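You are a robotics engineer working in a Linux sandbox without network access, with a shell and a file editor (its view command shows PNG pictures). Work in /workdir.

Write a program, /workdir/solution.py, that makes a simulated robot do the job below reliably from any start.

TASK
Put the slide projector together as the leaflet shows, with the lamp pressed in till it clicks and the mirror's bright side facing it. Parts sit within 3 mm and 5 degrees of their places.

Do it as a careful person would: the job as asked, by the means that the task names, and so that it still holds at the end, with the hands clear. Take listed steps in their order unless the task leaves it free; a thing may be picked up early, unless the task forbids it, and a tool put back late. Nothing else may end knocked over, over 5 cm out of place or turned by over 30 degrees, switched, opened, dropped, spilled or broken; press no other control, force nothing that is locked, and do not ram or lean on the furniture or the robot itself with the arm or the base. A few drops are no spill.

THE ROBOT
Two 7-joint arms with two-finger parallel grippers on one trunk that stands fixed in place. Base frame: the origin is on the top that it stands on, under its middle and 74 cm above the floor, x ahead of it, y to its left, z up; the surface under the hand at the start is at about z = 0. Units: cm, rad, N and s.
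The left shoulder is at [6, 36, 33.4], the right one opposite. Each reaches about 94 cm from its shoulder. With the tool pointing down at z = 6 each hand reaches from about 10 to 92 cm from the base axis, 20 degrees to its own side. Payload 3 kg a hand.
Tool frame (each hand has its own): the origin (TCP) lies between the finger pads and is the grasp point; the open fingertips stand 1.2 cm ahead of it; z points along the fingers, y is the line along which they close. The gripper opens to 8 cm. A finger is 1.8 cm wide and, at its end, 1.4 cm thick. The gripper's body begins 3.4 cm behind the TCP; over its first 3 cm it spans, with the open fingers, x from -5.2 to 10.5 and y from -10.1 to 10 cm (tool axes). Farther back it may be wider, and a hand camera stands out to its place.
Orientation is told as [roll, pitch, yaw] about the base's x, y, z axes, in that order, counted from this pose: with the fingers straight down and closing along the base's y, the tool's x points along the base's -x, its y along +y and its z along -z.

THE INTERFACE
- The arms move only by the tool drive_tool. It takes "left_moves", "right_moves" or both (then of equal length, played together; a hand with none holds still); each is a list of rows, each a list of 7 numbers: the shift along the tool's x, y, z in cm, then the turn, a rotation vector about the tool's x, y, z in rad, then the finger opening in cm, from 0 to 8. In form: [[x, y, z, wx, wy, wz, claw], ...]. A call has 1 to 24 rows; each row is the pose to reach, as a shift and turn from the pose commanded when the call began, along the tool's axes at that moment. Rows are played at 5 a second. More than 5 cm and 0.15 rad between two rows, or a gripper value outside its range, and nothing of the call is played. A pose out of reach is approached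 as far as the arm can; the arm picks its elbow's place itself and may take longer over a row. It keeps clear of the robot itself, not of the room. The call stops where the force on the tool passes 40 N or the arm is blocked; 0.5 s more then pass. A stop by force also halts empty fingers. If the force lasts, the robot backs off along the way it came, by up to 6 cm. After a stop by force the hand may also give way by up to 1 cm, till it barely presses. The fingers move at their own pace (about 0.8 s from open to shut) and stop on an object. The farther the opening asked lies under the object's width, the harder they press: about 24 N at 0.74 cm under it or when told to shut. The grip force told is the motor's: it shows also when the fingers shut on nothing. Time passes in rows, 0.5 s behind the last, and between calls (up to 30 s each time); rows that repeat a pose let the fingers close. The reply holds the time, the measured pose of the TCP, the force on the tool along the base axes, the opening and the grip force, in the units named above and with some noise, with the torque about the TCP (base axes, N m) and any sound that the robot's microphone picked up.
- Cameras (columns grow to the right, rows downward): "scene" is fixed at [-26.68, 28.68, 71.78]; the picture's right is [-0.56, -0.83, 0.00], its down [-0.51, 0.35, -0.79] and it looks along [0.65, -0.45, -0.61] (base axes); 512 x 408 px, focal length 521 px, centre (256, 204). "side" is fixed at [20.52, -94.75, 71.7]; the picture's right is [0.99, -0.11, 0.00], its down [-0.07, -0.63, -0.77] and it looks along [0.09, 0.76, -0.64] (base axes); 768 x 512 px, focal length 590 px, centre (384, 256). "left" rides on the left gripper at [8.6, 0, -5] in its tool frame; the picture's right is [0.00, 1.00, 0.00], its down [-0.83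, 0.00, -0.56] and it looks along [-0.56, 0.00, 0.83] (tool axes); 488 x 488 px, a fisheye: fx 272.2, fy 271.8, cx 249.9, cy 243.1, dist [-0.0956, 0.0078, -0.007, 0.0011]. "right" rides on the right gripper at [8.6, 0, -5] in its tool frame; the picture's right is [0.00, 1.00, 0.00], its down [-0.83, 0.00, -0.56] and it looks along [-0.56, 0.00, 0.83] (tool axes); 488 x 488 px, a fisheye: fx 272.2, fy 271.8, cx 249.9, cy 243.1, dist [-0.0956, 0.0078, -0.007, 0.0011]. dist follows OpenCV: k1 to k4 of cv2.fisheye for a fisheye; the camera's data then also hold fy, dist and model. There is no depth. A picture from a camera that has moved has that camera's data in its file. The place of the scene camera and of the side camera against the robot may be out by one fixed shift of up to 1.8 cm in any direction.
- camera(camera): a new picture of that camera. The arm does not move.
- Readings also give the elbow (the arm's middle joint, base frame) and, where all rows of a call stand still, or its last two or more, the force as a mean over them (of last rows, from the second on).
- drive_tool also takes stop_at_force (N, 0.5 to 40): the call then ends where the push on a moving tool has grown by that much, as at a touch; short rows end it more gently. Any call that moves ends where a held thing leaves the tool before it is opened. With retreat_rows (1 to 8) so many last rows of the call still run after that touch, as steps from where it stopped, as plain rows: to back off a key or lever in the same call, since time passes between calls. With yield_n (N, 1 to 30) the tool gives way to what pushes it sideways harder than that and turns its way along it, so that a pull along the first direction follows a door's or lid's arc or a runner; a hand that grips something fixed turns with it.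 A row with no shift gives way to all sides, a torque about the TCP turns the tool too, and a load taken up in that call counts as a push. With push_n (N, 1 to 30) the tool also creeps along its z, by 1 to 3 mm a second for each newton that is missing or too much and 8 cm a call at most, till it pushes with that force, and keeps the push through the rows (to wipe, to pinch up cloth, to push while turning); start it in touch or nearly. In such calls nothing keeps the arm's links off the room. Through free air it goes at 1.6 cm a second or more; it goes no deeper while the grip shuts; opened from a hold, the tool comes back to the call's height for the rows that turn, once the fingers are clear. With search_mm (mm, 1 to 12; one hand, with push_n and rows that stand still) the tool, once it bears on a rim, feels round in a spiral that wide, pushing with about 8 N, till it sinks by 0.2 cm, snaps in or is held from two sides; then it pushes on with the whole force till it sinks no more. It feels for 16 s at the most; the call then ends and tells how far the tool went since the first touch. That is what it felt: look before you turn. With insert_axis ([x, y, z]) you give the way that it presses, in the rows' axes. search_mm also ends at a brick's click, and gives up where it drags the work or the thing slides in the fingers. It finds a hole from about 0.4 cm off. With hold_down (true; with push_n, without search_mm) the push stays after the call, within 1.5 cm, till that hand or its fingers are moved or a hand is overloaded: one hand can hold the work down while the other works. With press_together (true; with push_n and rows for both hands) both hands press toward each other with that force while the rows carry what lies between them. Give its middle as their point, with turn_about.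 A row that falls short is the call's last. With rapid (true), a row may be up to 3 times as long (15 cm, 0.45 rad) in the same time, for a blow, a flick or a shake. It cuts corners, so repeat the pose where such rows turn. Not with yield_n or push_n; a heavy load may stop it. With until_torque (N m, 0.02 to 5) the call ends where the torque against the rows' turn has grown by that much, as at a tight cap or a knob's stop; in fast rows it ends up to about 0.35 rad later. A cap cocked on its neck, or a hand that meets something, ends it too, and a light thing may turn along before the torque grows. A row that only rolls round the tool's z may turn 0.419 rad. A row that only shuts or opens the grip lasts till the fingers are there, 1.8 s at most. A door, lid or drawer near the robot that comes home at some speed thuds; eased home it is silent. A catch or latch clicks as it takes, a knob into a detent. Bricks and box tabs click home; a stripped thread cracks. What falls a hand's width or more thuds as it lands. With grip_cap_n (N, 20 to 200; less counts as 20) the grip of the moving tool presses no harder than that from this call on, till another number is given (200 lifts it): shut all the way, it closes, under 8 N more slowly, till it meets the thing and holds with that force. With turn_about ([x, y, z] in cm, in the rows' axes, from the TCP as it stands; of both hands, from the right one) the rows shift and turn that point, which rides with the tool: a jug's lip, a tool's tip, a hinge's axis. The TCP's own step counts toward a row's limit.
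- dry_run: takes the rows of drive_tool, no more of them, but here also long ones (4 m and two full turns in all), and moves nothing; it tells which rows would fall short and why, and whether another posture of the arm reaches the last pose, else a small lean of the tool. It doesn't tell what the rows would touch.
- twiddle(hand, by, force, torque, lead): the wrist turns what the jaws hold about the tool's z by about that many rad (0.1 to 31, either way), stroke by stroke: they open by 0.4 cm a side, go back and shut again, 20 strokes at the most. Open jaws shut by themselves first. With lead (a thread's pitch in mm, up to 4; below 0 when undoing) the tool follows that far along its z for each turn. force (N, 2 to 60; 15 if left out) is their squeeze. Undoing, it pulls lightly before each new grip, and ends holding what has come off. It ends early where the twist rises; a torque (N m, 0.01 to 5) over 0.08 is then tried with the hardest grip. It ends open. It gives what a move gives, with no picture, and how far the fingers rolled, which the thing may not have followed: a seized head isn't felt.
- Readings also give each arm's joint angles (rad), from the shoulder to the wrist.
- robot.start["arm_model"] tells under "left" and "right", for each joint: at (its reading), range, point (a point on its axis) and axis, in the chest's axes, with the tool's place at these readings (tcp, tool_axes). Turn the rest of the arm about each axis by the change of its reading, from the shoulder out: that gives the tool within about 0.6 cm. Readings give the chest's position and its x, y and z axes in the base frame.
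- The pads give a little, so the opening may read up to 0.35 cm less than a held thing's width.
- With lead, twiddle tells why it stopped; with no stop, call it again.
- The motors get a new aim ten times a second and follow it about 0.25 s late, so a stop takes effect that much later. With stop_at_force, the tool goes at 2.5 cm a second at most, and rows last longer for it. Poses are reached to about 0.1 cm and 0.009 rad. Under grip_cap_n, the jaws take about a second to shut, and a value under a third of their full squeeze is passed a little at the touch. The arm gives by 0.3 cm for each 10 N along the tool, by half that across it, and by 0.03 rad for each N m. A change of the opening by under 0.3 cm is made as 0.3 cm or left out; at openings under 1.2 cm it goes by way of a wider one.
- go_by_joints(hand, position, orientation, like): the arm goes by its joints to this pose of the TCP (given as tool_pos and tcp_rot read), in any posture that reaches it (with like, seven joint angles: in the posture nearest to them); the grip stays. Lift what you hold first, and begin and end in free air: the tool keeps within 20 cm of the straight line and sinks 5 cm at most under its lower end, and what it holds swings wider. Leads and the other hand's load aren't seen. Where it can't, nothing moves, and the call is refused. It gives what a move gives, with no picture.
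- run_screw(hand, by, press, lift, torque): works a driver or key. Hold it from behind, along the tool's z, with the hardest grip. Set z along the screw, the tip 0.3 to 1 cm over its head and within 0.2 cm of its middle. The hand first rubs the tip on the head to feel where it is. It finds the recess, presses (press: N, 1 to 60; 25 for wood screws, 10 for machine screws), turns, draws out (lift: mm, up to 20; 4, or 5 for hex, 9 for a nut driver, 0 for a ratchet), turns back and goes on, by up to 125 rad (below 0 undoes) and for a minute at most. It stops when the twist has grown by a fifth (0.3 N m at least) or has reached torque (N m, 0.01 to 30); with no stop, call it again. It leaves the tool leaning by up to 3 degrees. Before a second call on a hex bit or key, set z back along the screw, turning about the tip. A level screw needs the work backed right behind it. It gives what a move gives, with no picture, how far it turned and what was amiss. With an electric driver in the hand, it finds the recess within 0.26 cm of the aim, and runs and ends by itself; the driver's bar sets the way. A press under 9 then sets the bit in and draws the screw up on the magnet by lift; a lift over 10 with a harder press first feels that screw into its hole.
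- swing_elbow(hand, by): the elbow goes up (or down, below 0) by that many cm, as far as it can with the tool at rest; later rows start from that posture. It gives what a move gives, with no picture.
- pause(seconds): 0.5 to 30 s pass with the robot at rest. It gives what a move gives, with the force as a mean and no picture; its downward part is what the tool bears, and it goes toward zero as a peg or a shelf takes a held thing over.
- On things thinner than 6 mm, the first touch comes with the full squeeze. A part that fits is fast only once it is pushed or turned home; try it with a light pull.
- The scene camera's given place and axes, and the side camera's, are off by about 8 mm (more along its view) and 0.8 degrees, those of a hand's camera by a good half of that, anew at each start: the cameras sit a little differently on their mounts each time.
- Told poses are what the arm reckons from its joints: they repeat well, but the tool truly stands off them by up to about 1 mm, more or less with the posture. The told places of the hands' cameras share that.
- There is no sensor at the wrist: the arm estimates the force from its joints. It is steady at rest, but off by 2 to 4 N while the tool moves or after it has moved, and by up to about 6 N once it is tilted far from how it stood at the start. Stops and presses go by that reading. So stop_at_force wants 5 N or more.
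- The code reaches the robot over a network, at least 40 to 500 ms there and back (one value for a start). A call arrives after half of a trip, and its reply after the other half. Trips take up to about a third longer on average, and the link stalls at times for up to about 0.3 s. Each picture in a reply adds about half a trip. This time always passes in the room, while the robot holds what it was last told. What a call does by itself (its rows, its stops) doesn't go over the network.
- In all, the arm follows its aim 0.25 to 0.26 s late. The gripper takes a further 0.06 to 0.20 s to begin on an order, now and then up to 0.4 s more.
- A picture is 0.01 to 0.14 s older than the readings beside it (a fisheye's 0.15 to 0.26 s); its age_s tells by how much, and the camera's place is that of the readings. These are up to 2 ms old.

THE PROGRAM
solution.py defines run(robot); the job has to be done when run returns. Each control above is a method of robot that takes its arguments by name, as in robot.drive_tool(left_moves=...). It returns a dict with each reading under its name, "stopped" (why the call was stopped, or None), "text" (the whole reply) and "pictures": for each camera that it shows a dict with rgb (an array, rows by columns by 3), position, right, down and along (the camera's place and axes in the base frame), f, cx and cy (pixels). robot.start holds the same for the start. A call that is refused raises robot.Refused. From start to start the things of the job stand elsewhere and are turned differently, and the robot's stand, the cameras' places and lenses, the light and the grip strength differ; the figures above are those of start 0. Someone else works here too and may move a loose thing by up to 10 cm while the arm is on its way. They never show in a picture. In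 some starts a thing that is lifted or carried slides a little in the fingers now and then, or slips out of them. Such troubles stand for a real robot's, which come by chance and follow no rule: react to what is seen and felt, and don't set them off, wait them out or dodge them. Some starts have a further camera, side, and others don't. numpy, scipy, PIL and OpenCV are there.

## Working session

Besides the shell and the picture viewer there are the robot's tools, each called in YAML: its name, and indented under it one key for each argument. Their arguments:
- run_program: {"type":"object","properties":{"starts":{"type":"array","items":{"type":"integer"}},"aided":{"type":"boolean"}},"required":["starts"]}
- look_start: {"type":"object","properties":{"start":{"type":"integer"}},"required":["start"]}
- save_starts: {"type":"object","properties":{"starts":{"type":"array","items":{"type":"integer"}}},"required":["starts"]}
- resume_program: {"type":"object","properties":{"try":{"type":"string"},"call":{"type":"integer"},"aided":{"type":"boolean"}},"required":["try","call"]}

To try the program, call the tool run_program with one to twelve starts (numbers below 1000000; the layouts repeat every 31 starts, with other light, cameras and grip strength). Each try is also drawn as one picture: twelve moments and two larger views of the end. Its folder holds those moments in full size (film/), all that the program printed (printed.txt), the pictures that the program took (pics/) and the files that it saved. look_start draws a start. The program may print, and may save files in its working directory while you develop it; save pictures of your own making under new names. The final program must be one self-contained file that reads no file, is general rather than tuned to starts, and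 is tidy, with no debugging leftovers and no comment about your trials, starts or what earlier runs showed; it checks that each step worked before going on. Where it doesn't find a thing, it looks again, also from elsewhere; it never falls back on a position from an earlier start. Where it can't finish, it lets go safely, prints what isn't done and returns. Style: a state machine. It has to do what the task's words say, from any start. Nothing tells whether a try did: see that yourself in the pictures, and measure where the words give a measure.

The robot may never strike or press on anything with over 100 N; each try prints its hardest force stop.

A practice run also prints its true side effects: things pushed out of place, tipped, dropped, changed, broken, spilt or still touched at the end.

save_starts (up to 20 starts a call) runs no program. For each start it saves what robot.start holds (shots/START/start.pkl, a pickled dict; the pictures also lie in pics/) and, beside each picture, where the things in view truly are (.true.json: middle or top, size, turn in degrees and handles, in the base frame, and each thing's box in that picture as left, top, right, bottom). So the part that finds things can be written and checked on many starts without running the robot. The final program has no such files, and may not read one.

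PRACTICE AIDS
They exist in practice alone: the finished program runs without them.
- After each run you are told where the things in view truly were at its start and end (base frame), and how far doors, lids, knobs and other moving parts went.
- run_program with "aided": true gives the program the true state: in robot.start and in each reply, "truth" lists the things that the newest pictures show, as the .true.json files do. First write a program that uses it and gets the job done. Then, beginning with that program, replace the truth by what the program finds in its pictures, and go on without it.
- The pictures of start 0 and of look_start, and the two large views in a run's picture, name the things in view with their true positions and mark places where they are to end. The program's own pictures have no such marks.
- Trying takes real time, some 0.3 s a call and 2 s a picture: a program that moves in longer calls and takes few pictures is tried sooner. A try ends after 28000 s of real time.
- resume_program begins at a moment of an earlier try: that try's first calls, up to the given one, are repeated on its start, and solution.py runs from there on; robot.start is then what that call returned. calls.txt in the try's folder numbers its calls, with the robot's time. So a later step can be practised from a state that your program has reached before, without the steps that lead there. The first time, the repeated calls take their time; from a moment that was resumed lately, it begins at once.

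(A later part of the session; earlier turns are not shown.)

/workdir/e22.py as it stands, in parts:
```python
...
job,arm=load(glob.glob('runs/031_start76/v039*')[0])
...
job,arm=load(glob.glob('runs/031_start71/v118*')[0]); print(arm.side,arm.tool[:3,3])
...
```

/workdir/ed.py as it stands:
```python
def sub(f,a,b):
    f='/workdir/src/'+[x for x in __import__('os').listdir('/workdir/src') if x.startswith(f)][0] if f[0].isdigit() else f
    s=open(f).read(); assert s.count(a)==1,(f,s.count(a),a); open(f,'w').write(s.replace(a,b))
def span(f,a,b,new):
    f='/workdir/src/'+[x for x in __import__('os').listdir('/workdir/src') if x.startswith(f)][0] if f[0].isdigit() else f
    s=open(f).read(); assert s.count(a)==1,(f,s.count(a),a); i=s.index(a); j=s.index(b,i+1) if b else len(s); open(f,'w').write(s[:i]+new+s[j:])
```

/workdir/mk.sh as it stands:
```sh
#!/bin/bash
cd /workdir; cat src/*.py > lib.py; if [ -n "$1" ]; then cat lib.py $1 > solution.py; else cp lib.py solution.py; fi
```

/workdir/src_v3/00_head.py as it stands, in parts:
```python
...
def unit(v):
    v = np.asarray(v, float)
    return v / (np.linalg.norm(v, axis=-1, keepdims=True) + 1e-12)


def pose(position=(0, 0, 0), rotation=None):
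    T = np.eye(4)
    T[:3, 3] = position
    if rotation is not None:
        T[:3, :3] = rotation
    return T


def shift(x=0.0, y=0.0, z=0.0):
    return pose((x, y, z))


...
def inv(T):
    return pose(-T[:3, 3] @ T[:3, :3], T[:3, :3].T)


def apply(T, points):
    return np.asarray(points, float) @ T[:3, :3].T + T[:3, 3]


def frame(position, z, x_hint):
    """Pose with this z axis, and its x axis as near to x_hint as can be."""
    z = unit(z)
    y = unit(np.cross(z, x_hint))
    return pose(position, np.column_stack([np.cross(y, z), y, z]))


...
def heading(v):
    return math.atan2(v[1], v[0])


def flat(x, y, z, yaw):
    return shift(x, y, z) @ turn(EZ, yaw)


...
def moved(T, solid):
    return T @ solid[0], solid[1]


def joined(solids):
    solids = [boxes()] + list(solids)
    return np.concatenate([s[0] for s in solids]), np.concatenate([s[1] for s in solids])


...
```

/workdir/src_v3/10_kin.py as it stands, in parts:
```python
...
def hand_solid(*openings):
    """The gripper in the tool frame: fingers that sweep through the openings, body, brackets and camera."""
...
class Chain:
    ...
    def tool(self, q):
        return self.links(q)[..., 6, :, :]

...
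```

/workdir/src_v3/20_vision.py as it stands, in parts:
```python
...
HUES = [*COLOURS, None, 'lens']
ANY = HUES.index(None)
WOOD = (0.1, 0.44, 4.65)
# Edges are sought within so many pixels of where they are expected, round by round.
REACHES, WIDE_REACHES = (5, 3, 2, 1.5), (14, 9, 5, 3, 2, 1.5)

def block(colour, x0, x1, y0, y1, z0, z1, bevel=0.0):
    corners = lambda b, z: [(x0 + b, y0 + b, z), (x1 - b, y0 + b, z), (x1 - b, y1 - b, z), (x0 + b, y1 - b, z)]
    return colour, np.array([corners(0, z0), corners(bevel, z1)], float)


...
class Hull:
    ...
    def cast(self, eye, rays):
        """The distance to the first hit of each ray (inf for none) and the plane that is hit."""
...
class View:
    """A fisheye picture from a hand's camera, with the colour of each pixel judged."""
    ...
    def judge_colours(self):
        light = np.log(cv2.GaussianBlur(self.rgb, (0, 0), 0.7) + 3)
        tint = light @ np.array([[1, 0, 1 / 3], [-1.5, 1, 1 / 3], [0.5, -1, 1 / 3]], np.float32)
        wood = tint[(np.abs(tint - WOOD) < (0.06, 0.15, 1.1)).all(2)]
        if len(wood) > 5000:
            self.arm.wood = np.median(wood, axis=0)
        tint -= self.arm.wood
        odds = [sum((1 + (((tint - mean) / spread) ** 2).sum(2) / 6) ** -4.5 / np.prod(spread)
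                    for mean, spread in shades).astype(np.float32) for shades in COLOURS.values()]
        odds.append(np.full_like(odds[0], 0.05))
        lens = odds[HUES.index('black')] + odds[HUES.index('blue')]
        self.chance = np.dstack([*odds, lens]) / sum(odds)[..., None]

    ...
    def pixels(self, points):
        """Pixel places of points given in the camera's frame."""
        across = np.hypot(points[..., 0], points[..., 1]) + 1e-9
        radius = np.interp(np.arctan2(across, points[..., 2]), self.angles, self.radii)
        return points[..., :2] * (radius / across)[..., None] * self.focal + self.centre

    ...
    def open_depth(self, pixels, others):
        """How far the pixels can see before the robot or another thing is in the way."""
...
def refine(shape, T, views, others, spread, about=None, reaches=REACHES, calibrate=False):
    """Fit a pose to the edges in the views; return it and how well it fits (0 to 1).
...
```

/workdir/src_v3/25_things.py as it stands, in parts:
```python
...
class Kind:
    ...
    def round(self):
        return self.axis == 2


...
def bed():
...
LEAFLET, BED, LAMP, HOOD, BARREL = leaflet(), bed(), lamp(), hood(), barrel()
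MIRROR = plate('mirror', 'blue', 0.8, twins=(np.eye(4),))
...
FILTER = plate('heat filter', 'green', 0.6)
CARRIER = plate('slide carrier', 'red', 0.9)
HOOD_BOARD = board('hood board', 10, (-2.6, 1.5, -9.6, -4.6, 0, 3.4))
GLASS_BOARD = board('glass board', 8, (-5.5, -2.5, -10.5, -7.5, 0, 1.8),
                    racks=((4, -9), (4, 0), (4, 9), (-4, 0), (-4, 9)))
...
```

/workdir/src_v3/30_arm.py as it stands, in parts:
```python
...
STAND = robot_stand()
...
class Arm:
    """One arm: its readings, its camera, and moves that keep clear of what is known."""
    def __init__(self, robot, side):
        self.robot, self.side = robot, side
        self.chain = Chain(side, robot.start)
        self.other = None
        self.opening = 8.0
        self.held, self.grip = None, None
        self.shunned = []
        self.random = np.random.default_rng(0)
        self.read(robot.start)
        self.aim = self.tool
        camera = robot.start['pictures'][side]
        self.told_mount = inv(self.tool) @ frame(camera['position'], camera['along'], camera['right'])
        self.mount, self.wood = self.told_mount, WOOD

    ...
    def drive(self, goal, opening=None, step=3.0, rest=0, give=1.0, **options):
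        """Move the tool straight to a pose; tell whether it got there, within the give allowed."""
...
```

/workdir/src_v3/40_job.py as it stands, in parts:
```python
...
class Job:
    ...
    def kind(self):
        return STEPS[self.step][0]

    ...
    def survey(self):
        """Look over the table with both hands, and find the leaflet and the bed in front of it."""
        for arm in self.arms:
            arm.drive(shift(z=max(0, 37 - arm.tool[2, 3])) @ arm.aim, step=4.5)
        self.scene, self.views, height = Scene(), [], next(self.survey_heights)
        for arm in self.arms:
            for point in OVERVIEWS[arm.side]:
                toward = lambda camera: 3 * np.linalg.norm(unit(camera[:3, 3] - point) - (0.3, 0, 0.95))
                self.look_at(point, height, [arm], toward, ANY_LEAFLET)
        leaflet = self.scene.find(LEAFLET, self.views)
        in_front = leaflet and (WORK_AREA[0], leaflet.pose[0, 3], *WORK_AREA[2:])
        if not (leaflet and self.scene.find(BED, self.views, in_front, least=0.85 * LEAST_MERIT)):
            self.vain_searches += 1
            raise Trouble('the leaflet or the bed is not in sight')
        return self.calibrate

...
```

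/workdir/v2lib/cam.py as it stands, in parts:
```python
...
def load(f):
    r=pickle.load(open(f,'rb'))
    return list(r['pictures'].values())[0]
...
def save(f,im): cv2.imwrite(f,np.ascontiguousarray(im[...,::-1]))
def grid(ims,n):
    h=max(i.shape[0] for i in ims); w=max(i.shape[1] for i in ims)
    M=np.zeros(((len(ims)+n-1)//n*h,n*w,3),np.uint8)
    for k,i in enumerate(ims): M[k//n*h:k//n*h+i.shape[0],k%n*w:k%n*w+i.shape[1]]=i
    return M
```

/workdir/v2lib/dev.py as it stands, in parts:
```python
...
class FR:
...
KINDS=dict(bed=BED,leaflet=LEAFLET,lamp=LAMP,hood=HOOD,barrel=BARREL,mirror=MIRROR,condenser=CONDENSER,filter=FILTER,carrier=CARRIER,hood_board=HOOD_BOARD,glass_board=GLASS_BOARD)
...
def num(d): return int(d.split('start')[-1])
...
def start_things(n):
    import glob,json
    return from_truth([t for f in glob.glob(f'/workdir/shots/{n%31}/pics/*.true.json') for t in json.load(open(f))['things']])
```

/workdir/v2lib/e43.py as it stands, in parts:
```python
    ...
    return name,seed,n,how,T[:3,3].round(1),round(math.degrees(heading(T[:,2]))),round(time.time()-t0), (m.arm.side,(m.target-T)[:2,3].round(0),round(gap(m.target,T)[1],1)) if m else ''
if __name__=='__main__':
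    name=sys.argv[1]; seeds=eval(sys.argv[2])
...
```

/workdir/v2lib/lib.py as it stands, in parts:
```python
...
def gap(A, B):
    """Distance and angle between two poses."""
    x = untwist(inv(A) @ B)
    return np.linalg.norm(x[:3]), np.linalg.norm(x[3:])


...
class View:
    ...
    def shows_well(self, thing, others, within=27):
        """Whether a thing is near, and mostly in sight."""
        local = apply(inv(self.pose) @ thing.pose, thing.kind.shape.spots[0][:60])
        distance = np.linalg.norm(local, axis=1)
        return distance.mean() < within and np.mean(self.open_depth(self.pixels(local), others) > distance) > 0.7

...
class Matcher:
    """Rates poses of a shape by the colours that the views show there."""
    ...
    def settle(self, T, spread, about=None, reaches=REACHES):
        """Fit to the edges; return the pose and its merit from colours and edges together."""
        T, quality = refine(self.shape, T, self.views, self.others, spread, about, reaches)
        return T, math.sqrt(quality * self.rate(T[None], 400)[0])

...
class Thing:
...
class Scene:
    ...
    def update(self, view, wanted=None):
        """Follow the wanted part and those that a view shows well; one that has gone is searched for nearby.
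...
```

```bash
cd /workdir && cat raw.py; cat data.py; ls runs | tr '\n' ' '
```

```text
# raw.py RUN name "sel" ... : raw crops round the true place of a part
from rp import *
ims=[]; R=int(os.environ.get('R',75)); SC=int(os.environ.get('S',2))
a=sys.argv[1:]
for run,where,sel in zip(a[0::3],a[1::3],a[2::3]):
    A,V=load(rundir(run),eval(sel))
    for v in V:
        im=overlay(v,[t for t in v.things if t.kind.grasps and not t.fitted] if os.environ.get('O') else [],SC,(np.array(eval(where),float),R)); cv2.putText(im,'%s %d %s'%(run[-3:],v.n,v.tag),(5,18),0,.6,(255,255,0),2); ims.append(im)
save('view/sheet.png',grid(ims,max(1,1800//ims[0].shape[1])))
import glob,pickle,re
RUNS=sorted(glob.glob('/workdir/runs/00[689]_start*'),key=lambda d:int(d.split('start')[-1]))
def views(d,*tags):
    out=[]
    for f in sorted(glob.glob(d+'/v*.pkl')):
        tag=f.split('_')[-1][:-4]
        if tags and tag not in tags: continue
        r=pickle.load(open(f,'rb')); r['tag']=tag; r['file']=f; out.append(r)
    return out
def truth(d):
    T={}
    for t in views(d)[-1]['truth']: T.setdefault(t['name'],[]).append(t)
    return T
003_start0 004_start0 005_start0 006_start2 007_start6 007_start9 008_start0 008_start1 008_start6 008_start9 009_start10 009_start12 009_start14 009_start15 009_start17 009_start18 009_start20 009_start3 009_start4 009_start5 009_start7 009_start8 010_start9 011_start9 012_start7 013_start7 014_start7 015_start0 015_start10 015_start7 016_start10 017_start0 017_start1 017_start2 017_start3 017_start5 017_start7 018_start2 019_start2 020_start14 020_start2 020_start3 020_start30 020_start4 020_start9 021_start10 021_start30 022_start10 023_start10 024_start10 025_start14 026_start11 026_start13 026_start16 026_start19 026_start6 026_start8 027_start12 027_start15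 027_start17 027_start18 027_start20 027_start21 027_start22 027_start23 028_start24 028_start25 028_start26 028_start27 028_start28 028_start29 028_start51 028_start53 029_start0 029_start1 029_start25 029_start27 029_start51 029_start53 030_start2 030_start25 030_start3 031_start66 031_start67 031_start69 031_start71 031_start72 031_start76 031_start92 031_start95 031_start96 031_start99 032_start0 032_start1 032_start2 032_start3 032_start4 032_start5 032_start6 032_start8 033_start0 033_start1 033_start10 033_start2 033_start3 033_start5 033_start8 033_start9 034_start101 034_start102 034_start103 034_start104 034_start105 034_start106 034_start107 034_start108 034_start109 034_start110 034_start71 034_start76 035_start109 035_start111 035_start112 035_start113 035_start114 035_start115 035_start116 035_start117 035_start118 035_start119 035_start120 035_start121 036_start122 036_start123 036_start124 036_start125 036_start126 036_start127 036_start128 036_start129 036_start130 036_start131 036_start132 036_start133 037_start123 037_start124 037_start126 037_start131 038_start134 038_start135 038_start136 038_start137 038_start138 038_start139 038_start140 038_start141 038_start142 038_start143 038_start144 038_start145 039_start146 039_start147 039_start148 039_start149 039_start150 039_start151 039_start152 039_start153 039_start154 039_start155 039_start156 040_start155 040_start186 040_start217 041_start157 041_start158 041_start159 041_start160 041_start161 041_start162 041_start163 041_start164 041_start165 041_start166 042_start157 043_start167 043_start168 043_start169 043_start170 043_start171 043_start172 043_start173 043_start174 043_start175 043_start176 044_start169 044_start172 045_start172 046_start172 047_start172 048_start172 049_start172 050_start172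 051_start177 051_start178 051_start179 051_start180 051_start181 051_start182 051_start183 051_start184 051_start185 051_start248 
```

```bash
cd /workdir && cat > up.py <<'E'
# views from the pictures of an unaided run
from dev import *
import json,glob,os
def uviews(run,names=None,width=7.0):
    d='/workdir/runs/'+run; fr=FR(num(d)); A={k:Arm(fr,k) for k in('left','right')}; A['left'].other,A['right'].other=A['right'],A['left']; V=[]
    for f in sorted(glob.glob(d+'/pics/*_left.json')+glob.glob(d+'/pics/*_right.json')):
        tag=os.path.basename(f)[:-5]
        if tag.startswith('000') or names and tag not in names: continue
        pic=json.load(open(f)); pic['rgb']=cv2.imread(f[:-5]+'.png')[...,::-1]; a=A[tag[4:]]
        a.tool=frame(pic['position'],pic['along'],pic['right'])@inv(a.told_mount); a.width=width
        a.in_sight=lambda a=a: joined([moved(a.tool,hand_solid(a.width)),STAND])
        v=View(a,pic); v.tag=tag; v.wood=np.array(a.wood); V.append(v)
    return A,V
PAL=np.array([(150,90,40),(230,170,60),(255,255,200),(255,200,0),(150,150,150),(0,0,0),(255,0,0),(0,200,0),(0,0,255),(255,0,255)],float)
def hues(v): return (v.chance[...,:10]@PAL).astype(np.uint8)
def tint(rgb): return np.log(cv2.GaussianBlur(rgb.astype(np.float32),(0,0),.7)+3)@np.array([[1,0,1/3],[-1.5,1,1/3],[.5,-1,1/3]],np.float32)
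E
python - <<'E'
from up import *
A,V=uviews('051_start180',['018_right','236_right','245_right','368_right','373_right','401_right','417_right','421_right'])
ims=[]
for v in V:
    print(v.tag,v.wood, (tint(v.rgb)[200:330,200:300]-v.wood).reshape(-1,3).mean(0))
    im=np.hstack([v.rgb.astype(np.uint8),hues(v)]); im=cv2.resize(im,None,fx=.8,fy=.8); cv2.putText(im,v.tag,(5,18),0,.6,(255,255,0),2); ims.append(im)
save('view/sheet.png',grid(ims,2))
E
```

```text
018_right [0.129 0.4   4.845] [ 0.019 -0.014 -0.149]
236_right [0.134 0.385 4.854] [-0.011 -0.109 -0.256]
245_right [0.121 0.357 4.816] [-0.024 -0.111  0.077]
368_right [0.132 0.398 4.885] [-0.032 -0.151 -0.174]
373_right [0.096 0.311 4.875] [-0.004 -0.001  0.054]
401_right [0.139 0.367 4.753] [-0.049 -0.114  0.115]
417_right [0.144 0.371 4.821] [-0.028 -0.077 -0.251]
421_right [0.13  0.401 4.842] [-0.003 -0.073 -0.101]
```

View /workdir/view/sheet.png

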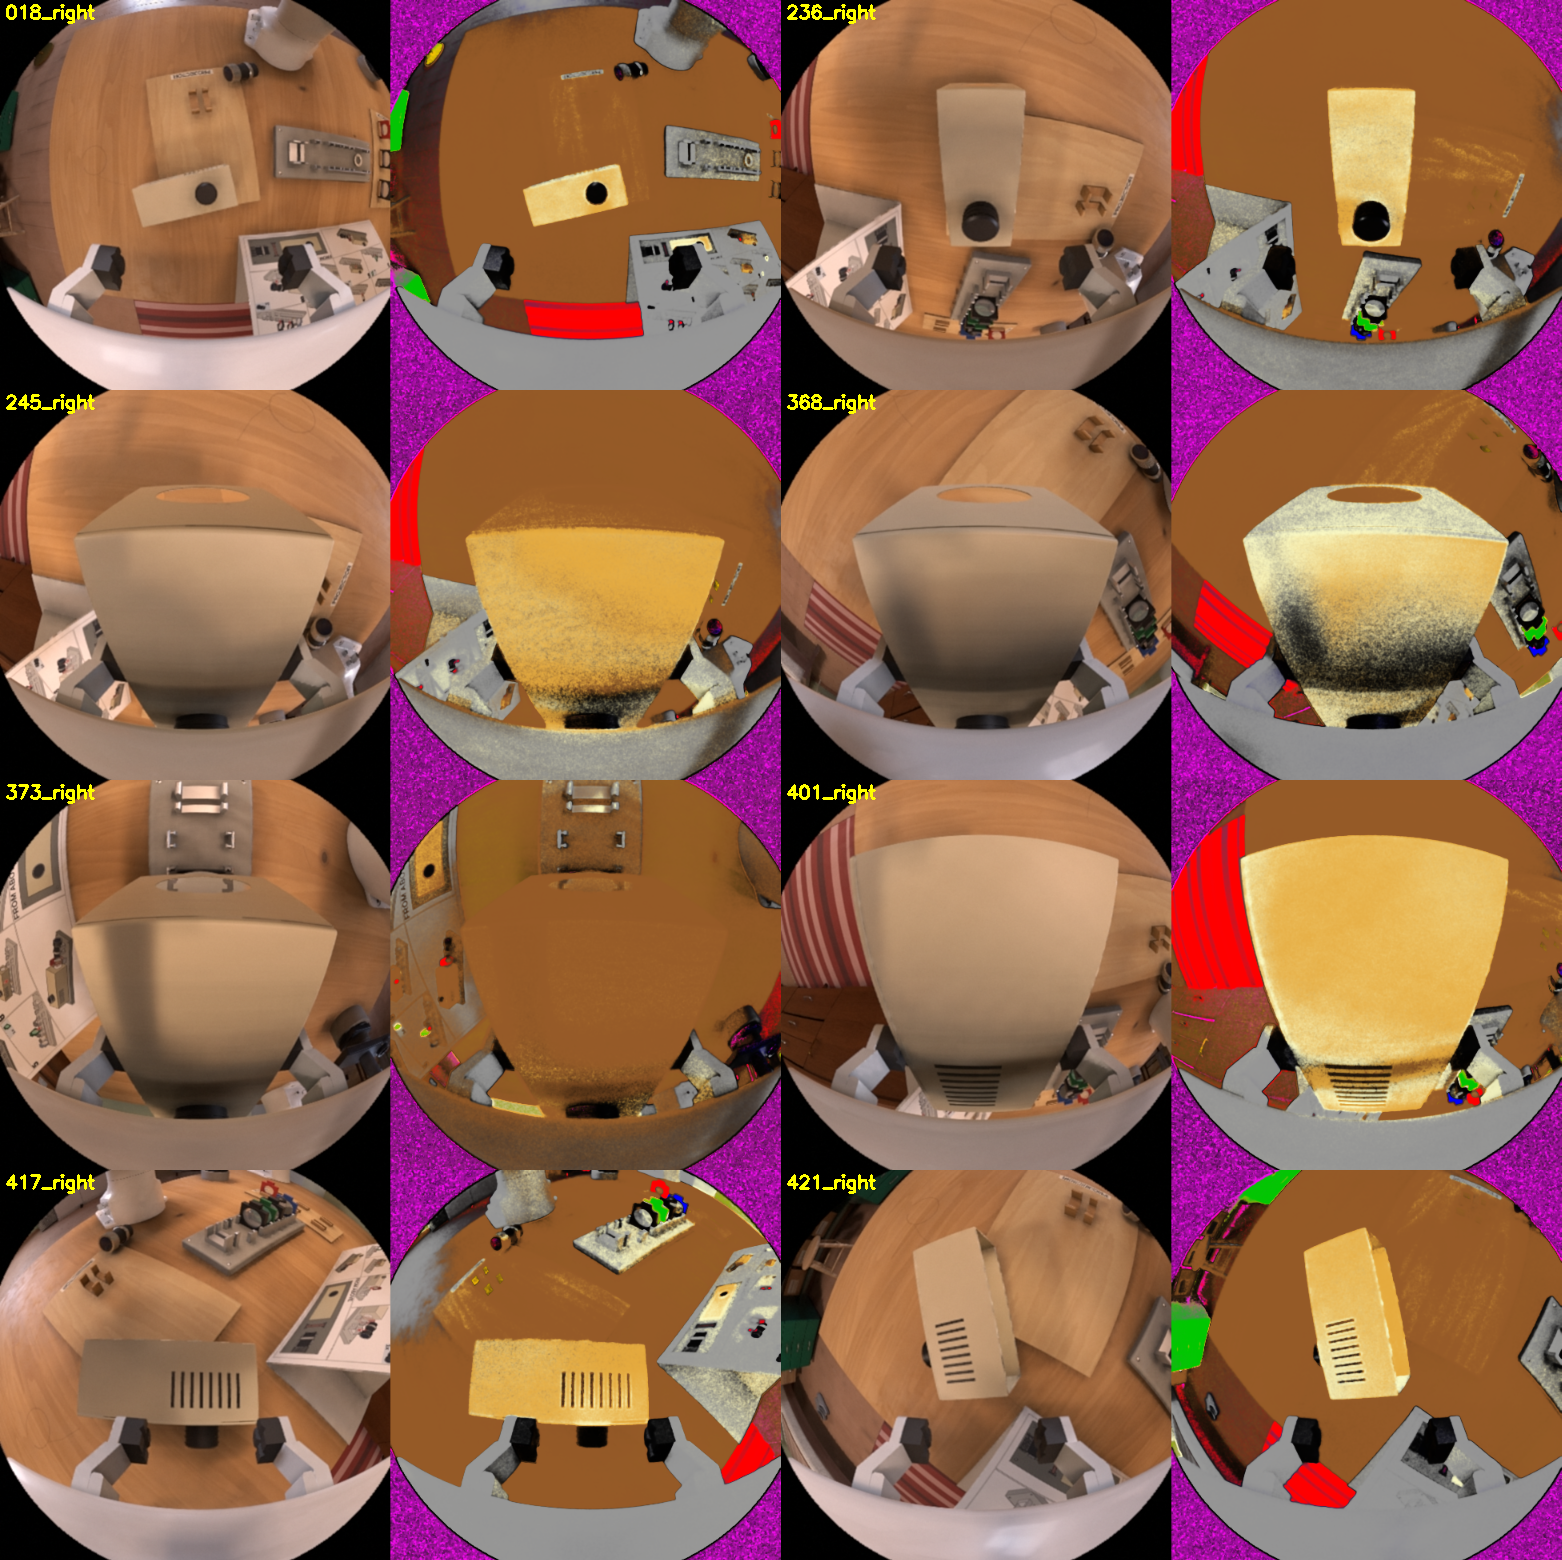

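```bash
cd /workdir && export OMP_NUM_THREADS=1 && cat > e54.py <<'E'
from up import *
import multiprocessing as mp
def sample(v,t,others,colour,T=None):
    P,N,C=t.kind.shape.spots; k=C==HUES.index(colour); P,N=apply(t.pose,P[k][:600]),N[k][:600]@t.pose[:3,:3].T
    eye=v.pose[:3,3]; loc=apply(inv(v.pose),P); px=v.pixels(loc); dist=np.linalg.norm(loc,axis=1)
    ok=((unit(eye-P)*N).sum(1)>.4)&(dist<60)&(v.open_depth(px,others)>dist)
    e=apply(inv(t.pose),eye); ok&=t.kind.shape.cast(e,unit(apply(inv(t.pose),P)-e))[0]>dist-.2
    x,y=(px[ok]+.5).astype(int).T
    return v.tint[y,x]-v.wood
def case(run):
    n=num(run); th=start_things(n)
    names=sorted(os.path.basename(f)[:-5] for f in glob.glob(f'/workdir/runs/{run}/pics/*t.json') if '/000_' not in f)[:10]
    if len(names)<10: return []
    A,V=uviews(run,names,8); out=[]
    for v in V: v.tint=tint(v.rgb)
    for s in A:
        W=[v for v in V if v.arm is A[s]]; r=dict(run=run,n=n,side=s,woods=np.array([v.wood for v in W]))
        for key,kinds,col in (('bed',[BED],'grey'),('leaflet',[LEAFLET],'grey'),('hood',[HOOD],'cream'),('board',[HOOD_BOARD,GLASS_BOARD],'board'),('red',[CARRIER],'red'),('green',[FILTER],'green'),('blue',[MIRROR],'blue')):
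            X=[sample(v,t,[o for o in th if o is not t],col) for v in W for t in th if t.kind in kinds]
            X=np.concatenate(X) if X else []
            r[key]=np.median(X,0) if len(X)>80 else np.full(3,np.nan)
        out.append(r)
    return out
if __name__=='__main__':
    runs={}
    for d in sorted(os.listdir('runs')):
        if d>'026' and len(glob.glob(f'runs/{d}/pics/*.json'))>30 and d[:3] not in('042','044','045','046','047','048','049','050'): runs[num(d)]=d
    with mp.Pool(2) as P: R=sum(P.map(case,list(runs.values()),1),[])
    pickle.dump(R,open('cols.pkl','wb')); print(len(R))
E
time timeout 570 python e54.py && python - <<'E'
import pickle, numpy as np
import matplotlib; 
E
```

```text
256
real	1m30.343s
user	2m51.523s
sys	0m4.664s
Traceback (most recent call last):
  File "<stdin>", line 2, in <module>
ModuleNotFoundError: No module named 'matplotlib'
```

```bash
cd /workdir && cat > pl.py <<'E'
import cv2, numpy as np
def scatter(sets,xl,yl,size=480,title=''):
    P=np.concatenate([np.column_stack(s[:2]) for s in sets]); P=P[np.isfinite(P).all(1)]; lo,hi=np.percentile(P,0,0),np.percentile(P,100,0); pad=.05*(hi-lo); lo,hi=lo-pad,hi+pad
    im=np.full((size,size,3),255,np.uint8)
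    for x,y,c in sets:
        for p in zip(x,y):
            if np.isfinite(p).all(): u=(np.array(p)-lo)/(hi-lo)*size; cv2.circle(im,(int(u[0]),int(size-u[1])),2 if len(x)>4 else 5,c,-1)
    cv2.putText(im,'x %s %.2f..%.2f'%(xl,lo[0],hi[0]),(5,size-8),0,.5,(0,0,0),1); cv2.putText(im,'y %s %.2f..%.2f'%(yl,lo[1],hi[1]),(5,16),0,.5,(0,0,0),1); cv2.rectangle(im,(0,0),(size-1,size-1),(0,0,0)); return im
E
python - <<'E'
import pickle; from pl import *
np.set_printoptions(precision=3,suppress=True,linewidth=200)
R=pickle.load(open('cols.pkl','rb')); G={k:np.array([r[k] for r in R]) for k in('bed','leaflet','hood','board','red','green','blue')}; G['wood']=np.array([np.median(r['woods'],0) for r in R])
for k,X in G.items(): print(k,np.isfinite(X[:,0]).sum(),*[np.nanpercentile(X,p,0) for p in(1,10,50,90,99)])
print('wood spread within a camera',np.percentile([np.ptp(r['woods'],axis=0) for r in R],[50,90,99],axis=0))
m=np.array([r['n']==180 for r in R])
for k,X in G.items(): print('180',k,*X[m])
f=lambda a,i,b,j: scatter([(G[a][:,i],G[b][:,j],(200,0,0)),(G[a][m,i],G[b][m,j],(0,0,255))],a+str(i),b+str(j),400)
ims=[f('bed',1,'hood',1),f('bed',0,'hood',0),f('bed',1,'hood',0),f('hood',0,'hood',1),f('bed',1,'board',1),f('board',0,'hood',0),f('wood',0,'wood',1),f('wood',2,'bed',1)]
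cv2.imwrite('view/sheet.png',np.vstack([np.hstack(ims[:4]),np.hstack(ims[4:])]))
E
```

```text
bed 246 [-0.08  -0.316 -0.16 ] [-0.074 -0.31  -0.052] [-0.068 -0.303  0.02 ] [-0.061 -0.295  0.059] [-0.043 -0.277  0.117]
leaflet 256 [-0.064 -0.364  0.036] [-0.059 -0.352  0.127] [-0.051 -0.33   0.184] [-0.044 -0.309  0.262] [-0.033 -0.295  0.33 ]
hood 255 [-0.093 -0.272 -0.195] [-0.089 -0.208 -0.041] [-0.076 -0.182  0.177] [-0.06  -0.089  0.365] [-0.044 -0.054  0.387]
board 256 [-0.057 -0.081  0.041] [-0.053 -0.07   0.106] [-0.046 -0.059  0.173] [-0.039 -0.048  0.244] [-0.026 -0.03   0.358]
red 256 [ 0.03  -0.161 -0.91 ] [ 0.374 -0.123 -0.824] [ 0.675 -0.085 -0.657] [ 0.804 -0.037 -0.36 ] [0.856 0.001 0.057]
green 210 [-0.769 -0.05  -0.658] [-0.673  0.02  -0.598] [-0.521  0.073 -0.445] [-0.229  0.125 -0.156] [-0.062  0.152 -0.028]
blue 247 [-0.039 -0.726 -0.689] [-0.014 -0.679 -0.577] [ 0.013 -0.565 -0.383] [ 0.035 -0.277 -0.1  ] [ 0.057 -0.101  0.053]
wood 256 [0.062 0.374 4.489] [0.079 0.396 4.553] [0.1   0.421 4.645] [0.128 0.454 4.749] [0.143 0.477 4.828]
wood spread within a camera [[0.006 0.025 0.161]
 [0.01  0.04  0.237]
 [0.014 0.074 0.331]]
180 bed [-0.069 -0.306  0.026] [-0.012 -0.233 -0.255]
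180 leaflet [-0.058 -0.372  0.366] [-0.005 -0.293  0.019]
180 hood [-0.072 -0.14   0.155] [-0.033 -0.136  0.171]
180 board [-0.053 -0.071  0.241] [-0.    0.    0.01]
180 red [ 0.712 -0.137 -0.705] [ 0.523 -0.069 -0.508]
180 green [nan nan nan] [-0.299  0.131 -0.408]
180 blue [-0.021 -0.696 -0.261] [ 0.073 -0.264 -0.335]
180 wood [0.071 0.432 4.566] [0.13  0.42  4.845]
```

View /workdir/view/sheet.png

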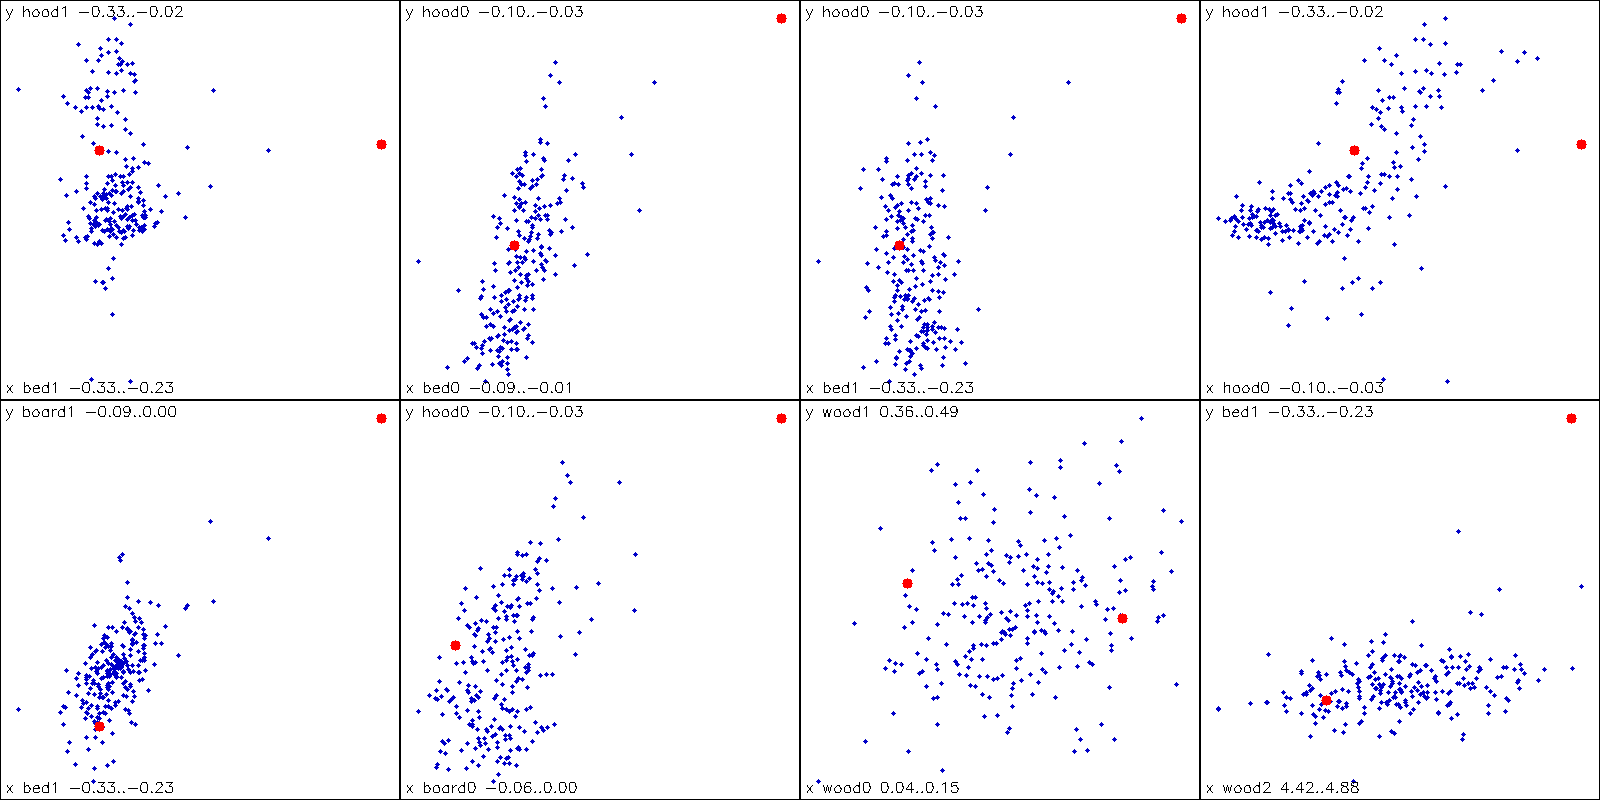

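```bash
cd /workdir && export OMP_NUM_THREADS=1 && cat > e55.py <<'E'
from up import *
import multiprocessing as mp
R=pickle.load(open('cols.pkl','rb'))
WIN=np.array((0.06,0.15,1.1))
def med(t,c,win=WIN):
    w=t[(np.abs(t-c)<win).all(-1)]
    return np.median(w,0) if len(w)>5000/4 else None
def case(r):
    fs=sorted(f for f in glob.glob(f"/workdir/runs/{r['run']}/pics/*_{r['side']}.png") if '/000_' not in f)
    T=[tint(cv2.imread(f)[...,::-1])[::2,::2] for f in fs]
    true=np.median(r['woods'],0)+r['bed']-(-0.068,-0.303,0.02)
    ref=med(T[0],WOOD,(0.15,0.25,1.1)); path=[ref]
    for _ in range(3): ref=med(T[0],ref); path.append(ref)
    out={}
    for key,c,win in (('old',WOOD,WIN),('new',ref,WIN),('narrow',ref,(0.04,0.1,1.1))):
        w=np.array(WOOD); W=[]
        for t in T:
            m=med(t,c,win); w=w if m is None else m; W.append(w)
        out[key]=np.array(W)
    return dict(r,true=true,path=np.array(path),files=fs,**out)
if __name__=='__main__':
    with mp.Pool(2) as P: Q=P.map(case,R,1)
    pickle.dump(Q,open('cols2.pkl','wb'))
E
time timeout 570 python e55.py && python - <<'E'
import pickle, numpy as np
np.set_printoptions(precision=3,suppress=True,linewidth=200)
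Q=[q for q in pickle.load(open('cols2.pkl','rb')) if np.isfinite(q['true'][0])]
pc=lambda X:[np.percentile(X[:,:2],p,axis=0) for p in(0,.1,1,10,50,90,99,99.9,100)]
print('true',*pc(np.array([q['true'] for q in Q])))
for k in range(4): print('ref',k,*pc(np.array([q['path'][k]-q['true'] for q in Q])))
for k in('old','new','narrow'): print(k,*pc(np.concatenate([q[k]-q['true'] for q in Q])))
for k in('new','narrow'): print(k,'- old',*pc(np.concatenate([q[k]-q['old'] for q in Q])), np.percentile(np.concatenate([q[k]-q['old'] for q in Q])[:,2],[1,10,50,90,99]))
for q in Q:
    if q['n']==180: print(q['side'],q['true'],*q['path'])
E
```

```text
true [0.026 0.34 ] [0.029 0.345] [0.056 0.366] [0.075 0.394] [0.102 0.422] [0.13  0.456] [0.169 0.489] [0.182 0.496] [0.186 0.497]
ref 0 [-0.013 -0.079] [-0.013 -0.079] [-0.012 -0.068] [-0.008 -0.054] [-0.002 -0.017] [0.005 0.006] [0.012 0.011] [0.013 0.015] [0.013 0.016]
ref 1 [-0.013 -0.063] [-0.013 -0.061] [-0.011 -0.054] [-0.008 -0.039] [-0.002 -0.008] [0.006 0.009] [0.012 0.015] [0.014 0.018] [0.014 0.019]
ref 2 [-0.013 -0.061] [-0.013 -0.059] [-0.011 -0.052] [-0.008 -0.039] [-0.002 -0.008] [0.006 0.009] [0.012 0.015] [0.014 0.018] [0.014 0.019]
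ref 3 [-0.013 -0.061] [-0.013 -0.059] [-0.011 -0.052] [-0.008 -0.039] [-0.002 -0.008] [0.006 0.009] [0.012 0.015] [0.014 0.018] [0.014 0.019]
old [-0.09  -0.179] [-0.06  -0.124] [-0.05  -0.093] [-0.012 -0.032] [-0.002 -0.006] [0.007 0.012] [0.013 0.032] [0.023 0.049] [0.023 0.057]
new [-0.046 -0.122] [-0.025 -0.096] [-0.017 -0.073] [-0.011 -0.034] [-0.002 -0.008] [0.006 0.009] [0.011 0.027] [0.014 0.045] [0.016 0.051]
narrow [-0.025 -0.09 ] [-0.019 -0.06 ] [-0.014 -0.048] [-0.009 -0.025] [-0.001 -0.003] [0.007 0.012] [0.012 0.028] [0.016 0.043] [0.019 0.053]
new - old [-0.027 -0.065] [-0.022 -0.059] [-0.009 -0.031] [-0.003 -0.01 ] [-0.    -0.002] [0.002 0.002] [0.041 0.056] [0.062 0.085] [0.091 0.173] [-0.165 -0.024  0.001  0.026  0.077]
narrow - old [-0.024 -0.055] [-0.02  -0.047] [-0.005 -0.019] [-0.001 -0.006] [0.001 0.003] [0.005 0.012] [0.045 0.069] [0.064 0.098] [0.093 0.175] [-0.179 -0.034  0.001  0.041  0.107]
left [0.07  0.428 4.572] [0.069 0.426 4.587] [0.069 0.429 4.588] [0.069 0.429 4.588] [0.069 0.429 4.588]
right [0.186 0.49  4.569] [0.182 0.432 4.682] [0.184 0.456 4.682] [0.185 0.458 4.679] [0.185 0.459 4.678]
real	1m15.505s
user	2m18.925s
sys	0m6.060s
```

```bash
cd /workdir && export OMP_NUM_THREADS=1 && python - <<'E'
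from ed import *
sub('20',"""WOOD = (0.1, 0.44, 4.65)
""","""# The wood's own tint, from which a camera's colour cast may set it off.
WOOD = (0.1, 0.44, 4.65)
""")
sub('20',"""def block(colour, x0,""","""def usual_tint(tints, guess, latitude):
    \"\"\"The median of the tints near a guess; the guess itself where there are few.\"\"\"
    near = tints[(np.abs(tints - guess) < (0.04 * latitude, 0.1 * latitude, 1.1)).all(2)]
    return np.median(near, axis=0) if len(near) > 5000 else guess


def block(colour, x0,""")
sub('20',"""        wood = tint[(np.abs(tint - WOOD) < (0.06, 0.15, 1.1)).all(2)]
        if len(wood) > 5000:
            self.arm.wood = np.median(wood, axis=0)
        tint -= self.arm.wood
""","""        if self.arm.wood is None:  # a camera's first view is an overview, which the table fills
            self.arm.wood = usual_tint(tint, usual_tint(tint, WOOD, 3.5), 1.5)
        tint -= usual_tint(tint, self.arm.wood, 1)
""")
sub('30',"self.mount, self.wood = self.told_mount, WOOD","self.mount, self.wood = self.told_mount, None")
sub('40',"""            arm.drive(shift(z=max(0, 37 - arm.tool[2, 3])) @ arm.aim, step=4.5)
""","""            arm.drive(shift(z=max(0, 37 - arm.tool[2, 3])) @ arm.aim, step=4.5)
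            arm.wood = None
""")
E
./mk.sh && python - <<'E'
from up import *
A,V=uviews('051_start180',['007_left','018_right','236_right','245_right','368_right','373_right','401_right','417_right','421_right'])
ims=[]
for v in V[1:]:
    print(v.tag,v.wood,usual_tint(tint(v.rgb),v.wood,1))
    im=np.hstack([v.rgb.astype(np.uint8),hues(v)]); im=cv2.resize(im,None,fx=.6,fy=.6); cv2.putText(im,v.tag,(5,18),0,.6,(255,255,0),2); ims.append(im)
save('view/sheet.png',grid(ims,2))
E
```

```text
018_right [0.184 0.452 4.689] [0.186 0.464 4.669]
236_right [0.184 0.452 4.689] [0.182 0.454 4.735]
245_right [0.184 0.452 4.689] [0.18  0.438 4.825]
368_right [0.184 0.452 4.689] [0.175 0.458 4.75 ]
373_right [0.184 0.452 4.689] [0.189 0.484 4.583]
401_right [0.184 0.452 4.689] [0.175 0.442 4.788]
417_right [0.184 0.452 4.689] [0.183 0.465 4.688]
421_right [0.184 0.452 4.689] [0.179 0.47  4.682]
```

View /workdir/view/sheet.png

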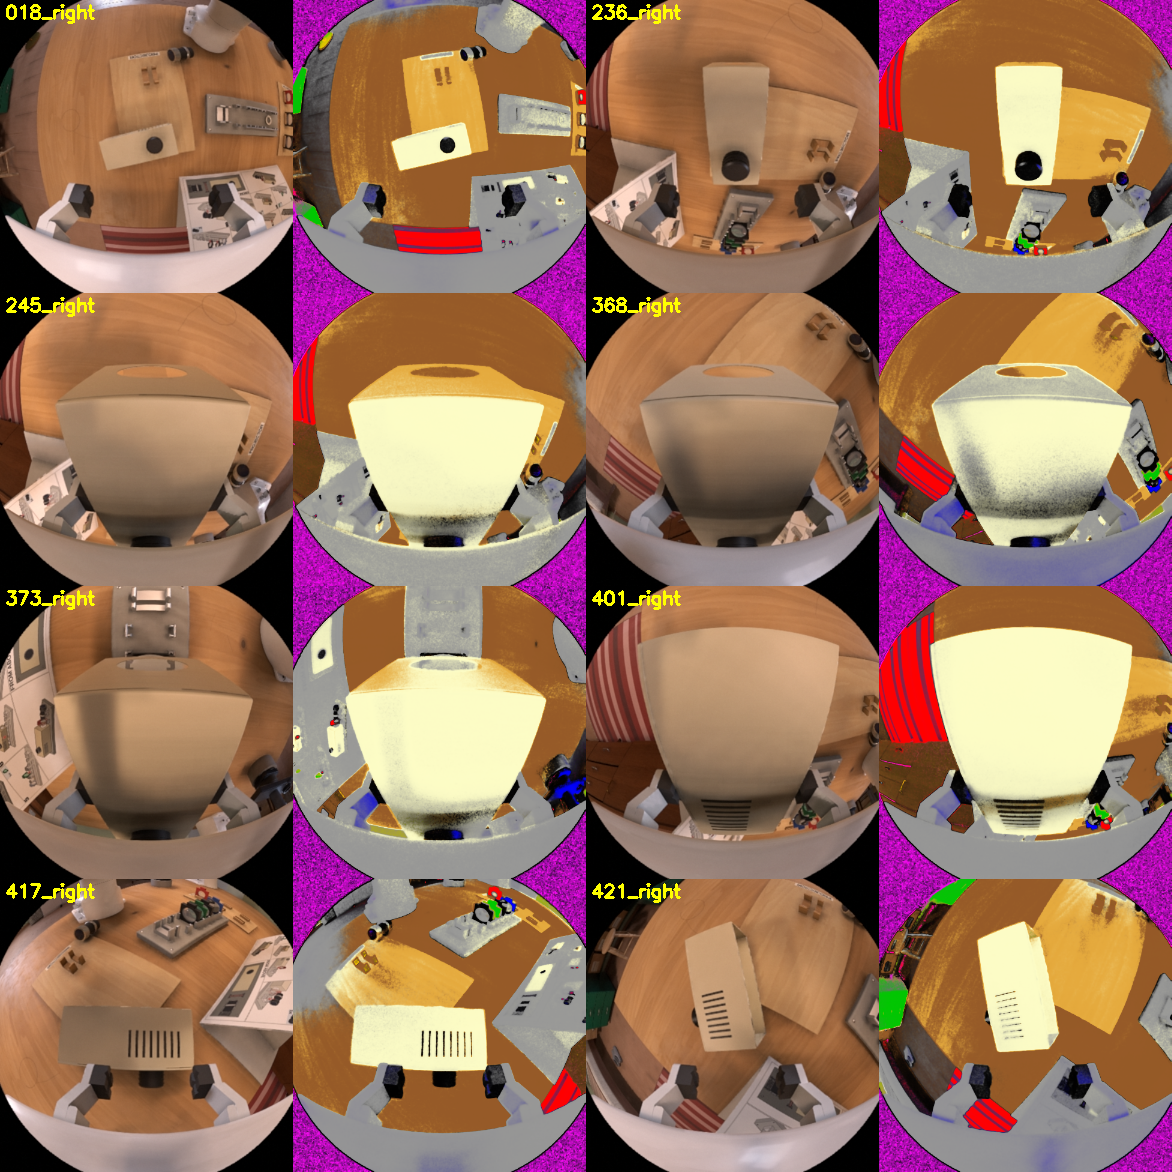

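```bash
cd /workdir && export OMP_NUM_THREADS=1 && cat > e56.py <<'E'
from dev import *
import glob,sys,os
BYNAME={k.name:k for k in KINDS.values()}
def case(d):
    fr=FR(num(d)); A={k:Arm(fr,k) for k in('left','right')}; A['left'].other,A['right'].other=A['right'],A['left']; out={}
    for f in sorted(glob.glob(d+'/v*.pkl')):
        r=pickle.load(open(f,'rb')); tag=f.split('_')[-1][:-4]
        a=A[r['side']]; a.tool,a.joints,a.width,a.mount=r['tool'],r['q'],r['width'],r['mount']; a.other.joints=r['oq']; a.other.tool=a.other.chain.tool(r['oq'])
        v=View(a,r['pic']); th=[Thing(BYNAME[k],P,ft) for k,P,ft in r['things']]
        if tag in('survey','calibrate'): continue
        for i,t in enumerate(th):
            held=r['held']==t.kind.name and gap(t.pose,a.tool@r['grip'])[0]<.01
            others=[o for o in th if o is not t]
            if t.kind.grasps and not t.fitted and (held or v.shows_well(t,others)):
                m=Matcher(t.kind.shape,[v],others)
                out[f,i,t.kind.name,'held' if held else 'loose']=m.settle(t.pose,[0.3,0.3,0.3,0.03,0.03,0.05])[1]
    return out
if __name__=='__main__':
    out={}
    for d in sorted(glob.glob('/workdir/runs/03[345]_*'))+glob.glob('/workdir/runs/031_*'): out.update(case(d))
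    pickle.dump(out,open(sys.argv[1],'wb'))
E
cp final_v3.py v2lib/lib.py; cp e56.py v2lib/; (cd v2lib && timeout 560 python e56.py /workdir/m_old.pkl > ../o_a.txt 2>&1 &); timeout 560 python e56.py m_new.pkl; sleep 8; cat o_a.txt; python - <<'E'
import pickle, numpy as np, collections
np.set_printoptions(precision=2,suppress=True,linewidth=200)
a,b=(pickle.load(open(f,'rb')) for f in('m_old.pkl','m_new.pkl')); G=collections.defaultdict(list)
for k in a: G[k[2:]].append((a[k],b[k]))
for k in sorted(G):
    X=np.array(G[k]); print(k,len(X),'old',np.percentile(X[:,0],[0,2,10,50]),'new',np.percentile(X[:,1],[0,2,10,50]),'diff',np.percentile(X[:,1]-X[:,0],[0,2,50,98,100]))
E
```

```text
('condenser', 'held') 192 old [0.06 0.12 0.47 0.57] new [0.06 0.12 0.47 0.57] diff [-0.01 -0.01  0.    0.01  0.03]
('condenser', 'loose') 735 old [0.01 0.25 0.34 0.52] new [0.01 0.25 0.34 0.53] diff [-0.05 -0.02  0.    0.02  0.08]
('heat filter', 'held') 102 old [0.   0.01 0.69 0.75] new [0.   0.01 0.69 0.75] diff [-0.   -0.   -0.    0.01  0.01]
('heat filter', 'loose') 445 old [0.08 0.53 0.59 0.65] new [0.09 0.53 0.6  0.65] diff [-0.01 -0.    0.    0.01  0.02]
('hood', 'held') 133 old [0.07 0.3  0.39 0.44] new [0.07 0.28 0.39 0.43] diff [-0.05 -0.04  0.    0.03  0.12]
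('hood', 'loose') 118 old [0.01 0.1  0.41 0.6 ] new [0.01 0.11 0.4  0.6 ] diff [-0.06 -0.03  0.    0.02  0.03]
('lamp', 'held') 157 old [0.08 0.11 0.4  0.54] new [0.08 0.11 0.4  0.54] diff [-0.02 -0.01  0.    0.01  0.02]
('lamp', 'loose') 146 old [0.02 0.14 0.4  0.61] new [0.02 0.14 0.41 0.61] diff [-0.01 -0.01  0.    0.02  0.07]
('lens barrel', 'held') 194 old [0.09 0.17 0.28 0.36] new [0.09 0.17 0.28 0.37] diff [-0.02 -0.01 -0.    0.04  0.08]
('lens barrel', 'loose') 197 old [0.01 0.28 0.42 0.52] new [0.01 0.28 0.43 0.52] diff [-0.04 -0.03 -0.    0.04  0.05]
('mirror', 'held') 88 old [0.01 0.02 0.66 0.71] new [0.01 0.02 0.67 0.71] diff [-0.   -0.    0.    0.01  0.02]
('mirror', 'loose') 203 old [0.39 0.41 0.47 0.61] new [0.39 0.41 0.47 0.61] diff [-0.01 -0.    0.    0.01  0.02]
('slide carrier', 'held') 117 old [0.   0.54 0.65 0.7 ] new [0.   0.54 0.65 0.7 ] diff [-0.   -0.    0.    0.01  0.01]
('slide carrier', 'loose') 445 old [0.12 0.42 0.59 0.68] new [0.12 0.41 0.59 0.68] diff [-0.01 -0.    0.    0.    0.01]
```

```bash
cd /workdir && export OMP_NUM_THREADS=1 && python - <<'E'
from up import *
A,V=uviews('051_start178',None,6)
th=start_things(178); bed=[t for t in th if t.kind is BED][0]
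for s in A:
    W=[v for v in V[:10] if v.arm is A[s]]
    refine(BED.shape,bed.pose,W,[],[.01,.01,.01,.001,.001,.001],reaches=(14,10,6,4,2.5,1.5),calibrate=True)
for v in V[4:34]:
    f=[refine(BED.shape,T,[v],[],[.3,.3,.003,.0003,.0003,.02],T,(5,3,2,1.5)) for T in (bed.pose,flat(33.3,-14.9,0,math.radians(-88)))]
    T,q=max(f,key=lambda f:f[1]); print(v.tag,T[:2,3],'%.1f'%math.degrees(heading(T[:,0])),'%.2f'%q,'tool',v.tool[:3,3].round(0))
ims=[]
for v in V[10:22]:
    im=cv2.resize(v.rgb.astype(np.uint8),(400,400)); cv2.putText(im,v.tag,(5,18),0,.6,(255,255,0),2); ims.append(im)
save('view/sheet.png',grid(ims,4))
E
```

```text
025_right [ 33.703 -14.95 ] -90.0 0.47 tool [ 40. -12.  17.]
028_right [ 33.423 -15.071] -90.0 0.46 tool [ 38. -21.  17.]
032_right [ 33.704 -14.628] -90.0 0.45 tool [32. -9. 17.]
041_left [ 33.666 -14.923] -90.0 0.46 tool [ 38. -10.  17.]
044_left [ 33.662 -15.03 ] -90.0 0.47 tool [ 36. -17.  18.]
048_left [ 33.595 -14.993] -90.1 0.42 tool [ 27. -16.  17.]
053_left [ 33.636 -15.085] -90.1 0.46 tool [ 42. -10.  15.]
064_left [ 33.66  -15.069] -90.1 0.45 tool [ 42. -10.  15.]
069_left [ 33.779 -14.991] -90.0 0.34 tool [ 16. -11.  15.]
086_right [ 34.222 -15.05 ] -90.2 0.37 tool [ 17. -10.  15.]
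097_right [ 34.186 -15.034] -90.2 0.36 tool [ 16. -10.  15.]
102_right [ 33.448 -14.693] -89.7 0.42 tool [34. -6. 18.]
113_right [ 33.449 -15.043] -90.0 0.37 tool [34. -6. 17.]
139_left [ 33.521 -15.045] -90.4 0.31 tool [43. 16. 18.]
149_left [ 33.601 -14.883] -90.6 0.17 tool [43. 16. 18.]
152_left [ 33.586 -15.129] -90.0 0.21 tool [34. -3. 18.]
159_left [ 33.599 -15.281] -90.1 0.27 tool [34. -3.  8.]
166_left [ 33.162 -15.043] -88.3 0.42 tool [33. -3. 18.]
171_right [ 33.268 -14.765] -88.4 0.44 tool [34.  1. 17.]
178_left [ 33.124 -14.853] -88.4 0.27 tool [43.  8. 18.]
188_left [ 33.113 -14.811] -88.2 0.16 tool [43.  8. 18.]
191_left [ 33.138 -15.038] -88.3 0.37 tool [ 33. -10.  18.]
201_left [ 33.192 -14.991] -88.3 0.43 tool [ 33. -10.  18.]
205_left [ 33.144 -14.827] -88.3 0.38 tool [34.  8. 18.]
215_left [ 33.195 -14.815] -88.0 0.13 tool [34.  8. 18.]
218_left [ 33.18  -14.981] -88.3 0.39 tool [ 33. -17.  18.]
228_left [ 33.193 -15.049] -88.3 0.44 tool [ 33. -17.  18.]
238_right [ 33.7 -15. ] -90.0 0.00 tool [34. 17. 17.]
247_right [ 33.7 -15. ] -90.0 0.00 tool [33. 17. 17.]
251_right [ 33.349 -14.949] -88.4 0.35 tool [ 33. -13.  17.]
```

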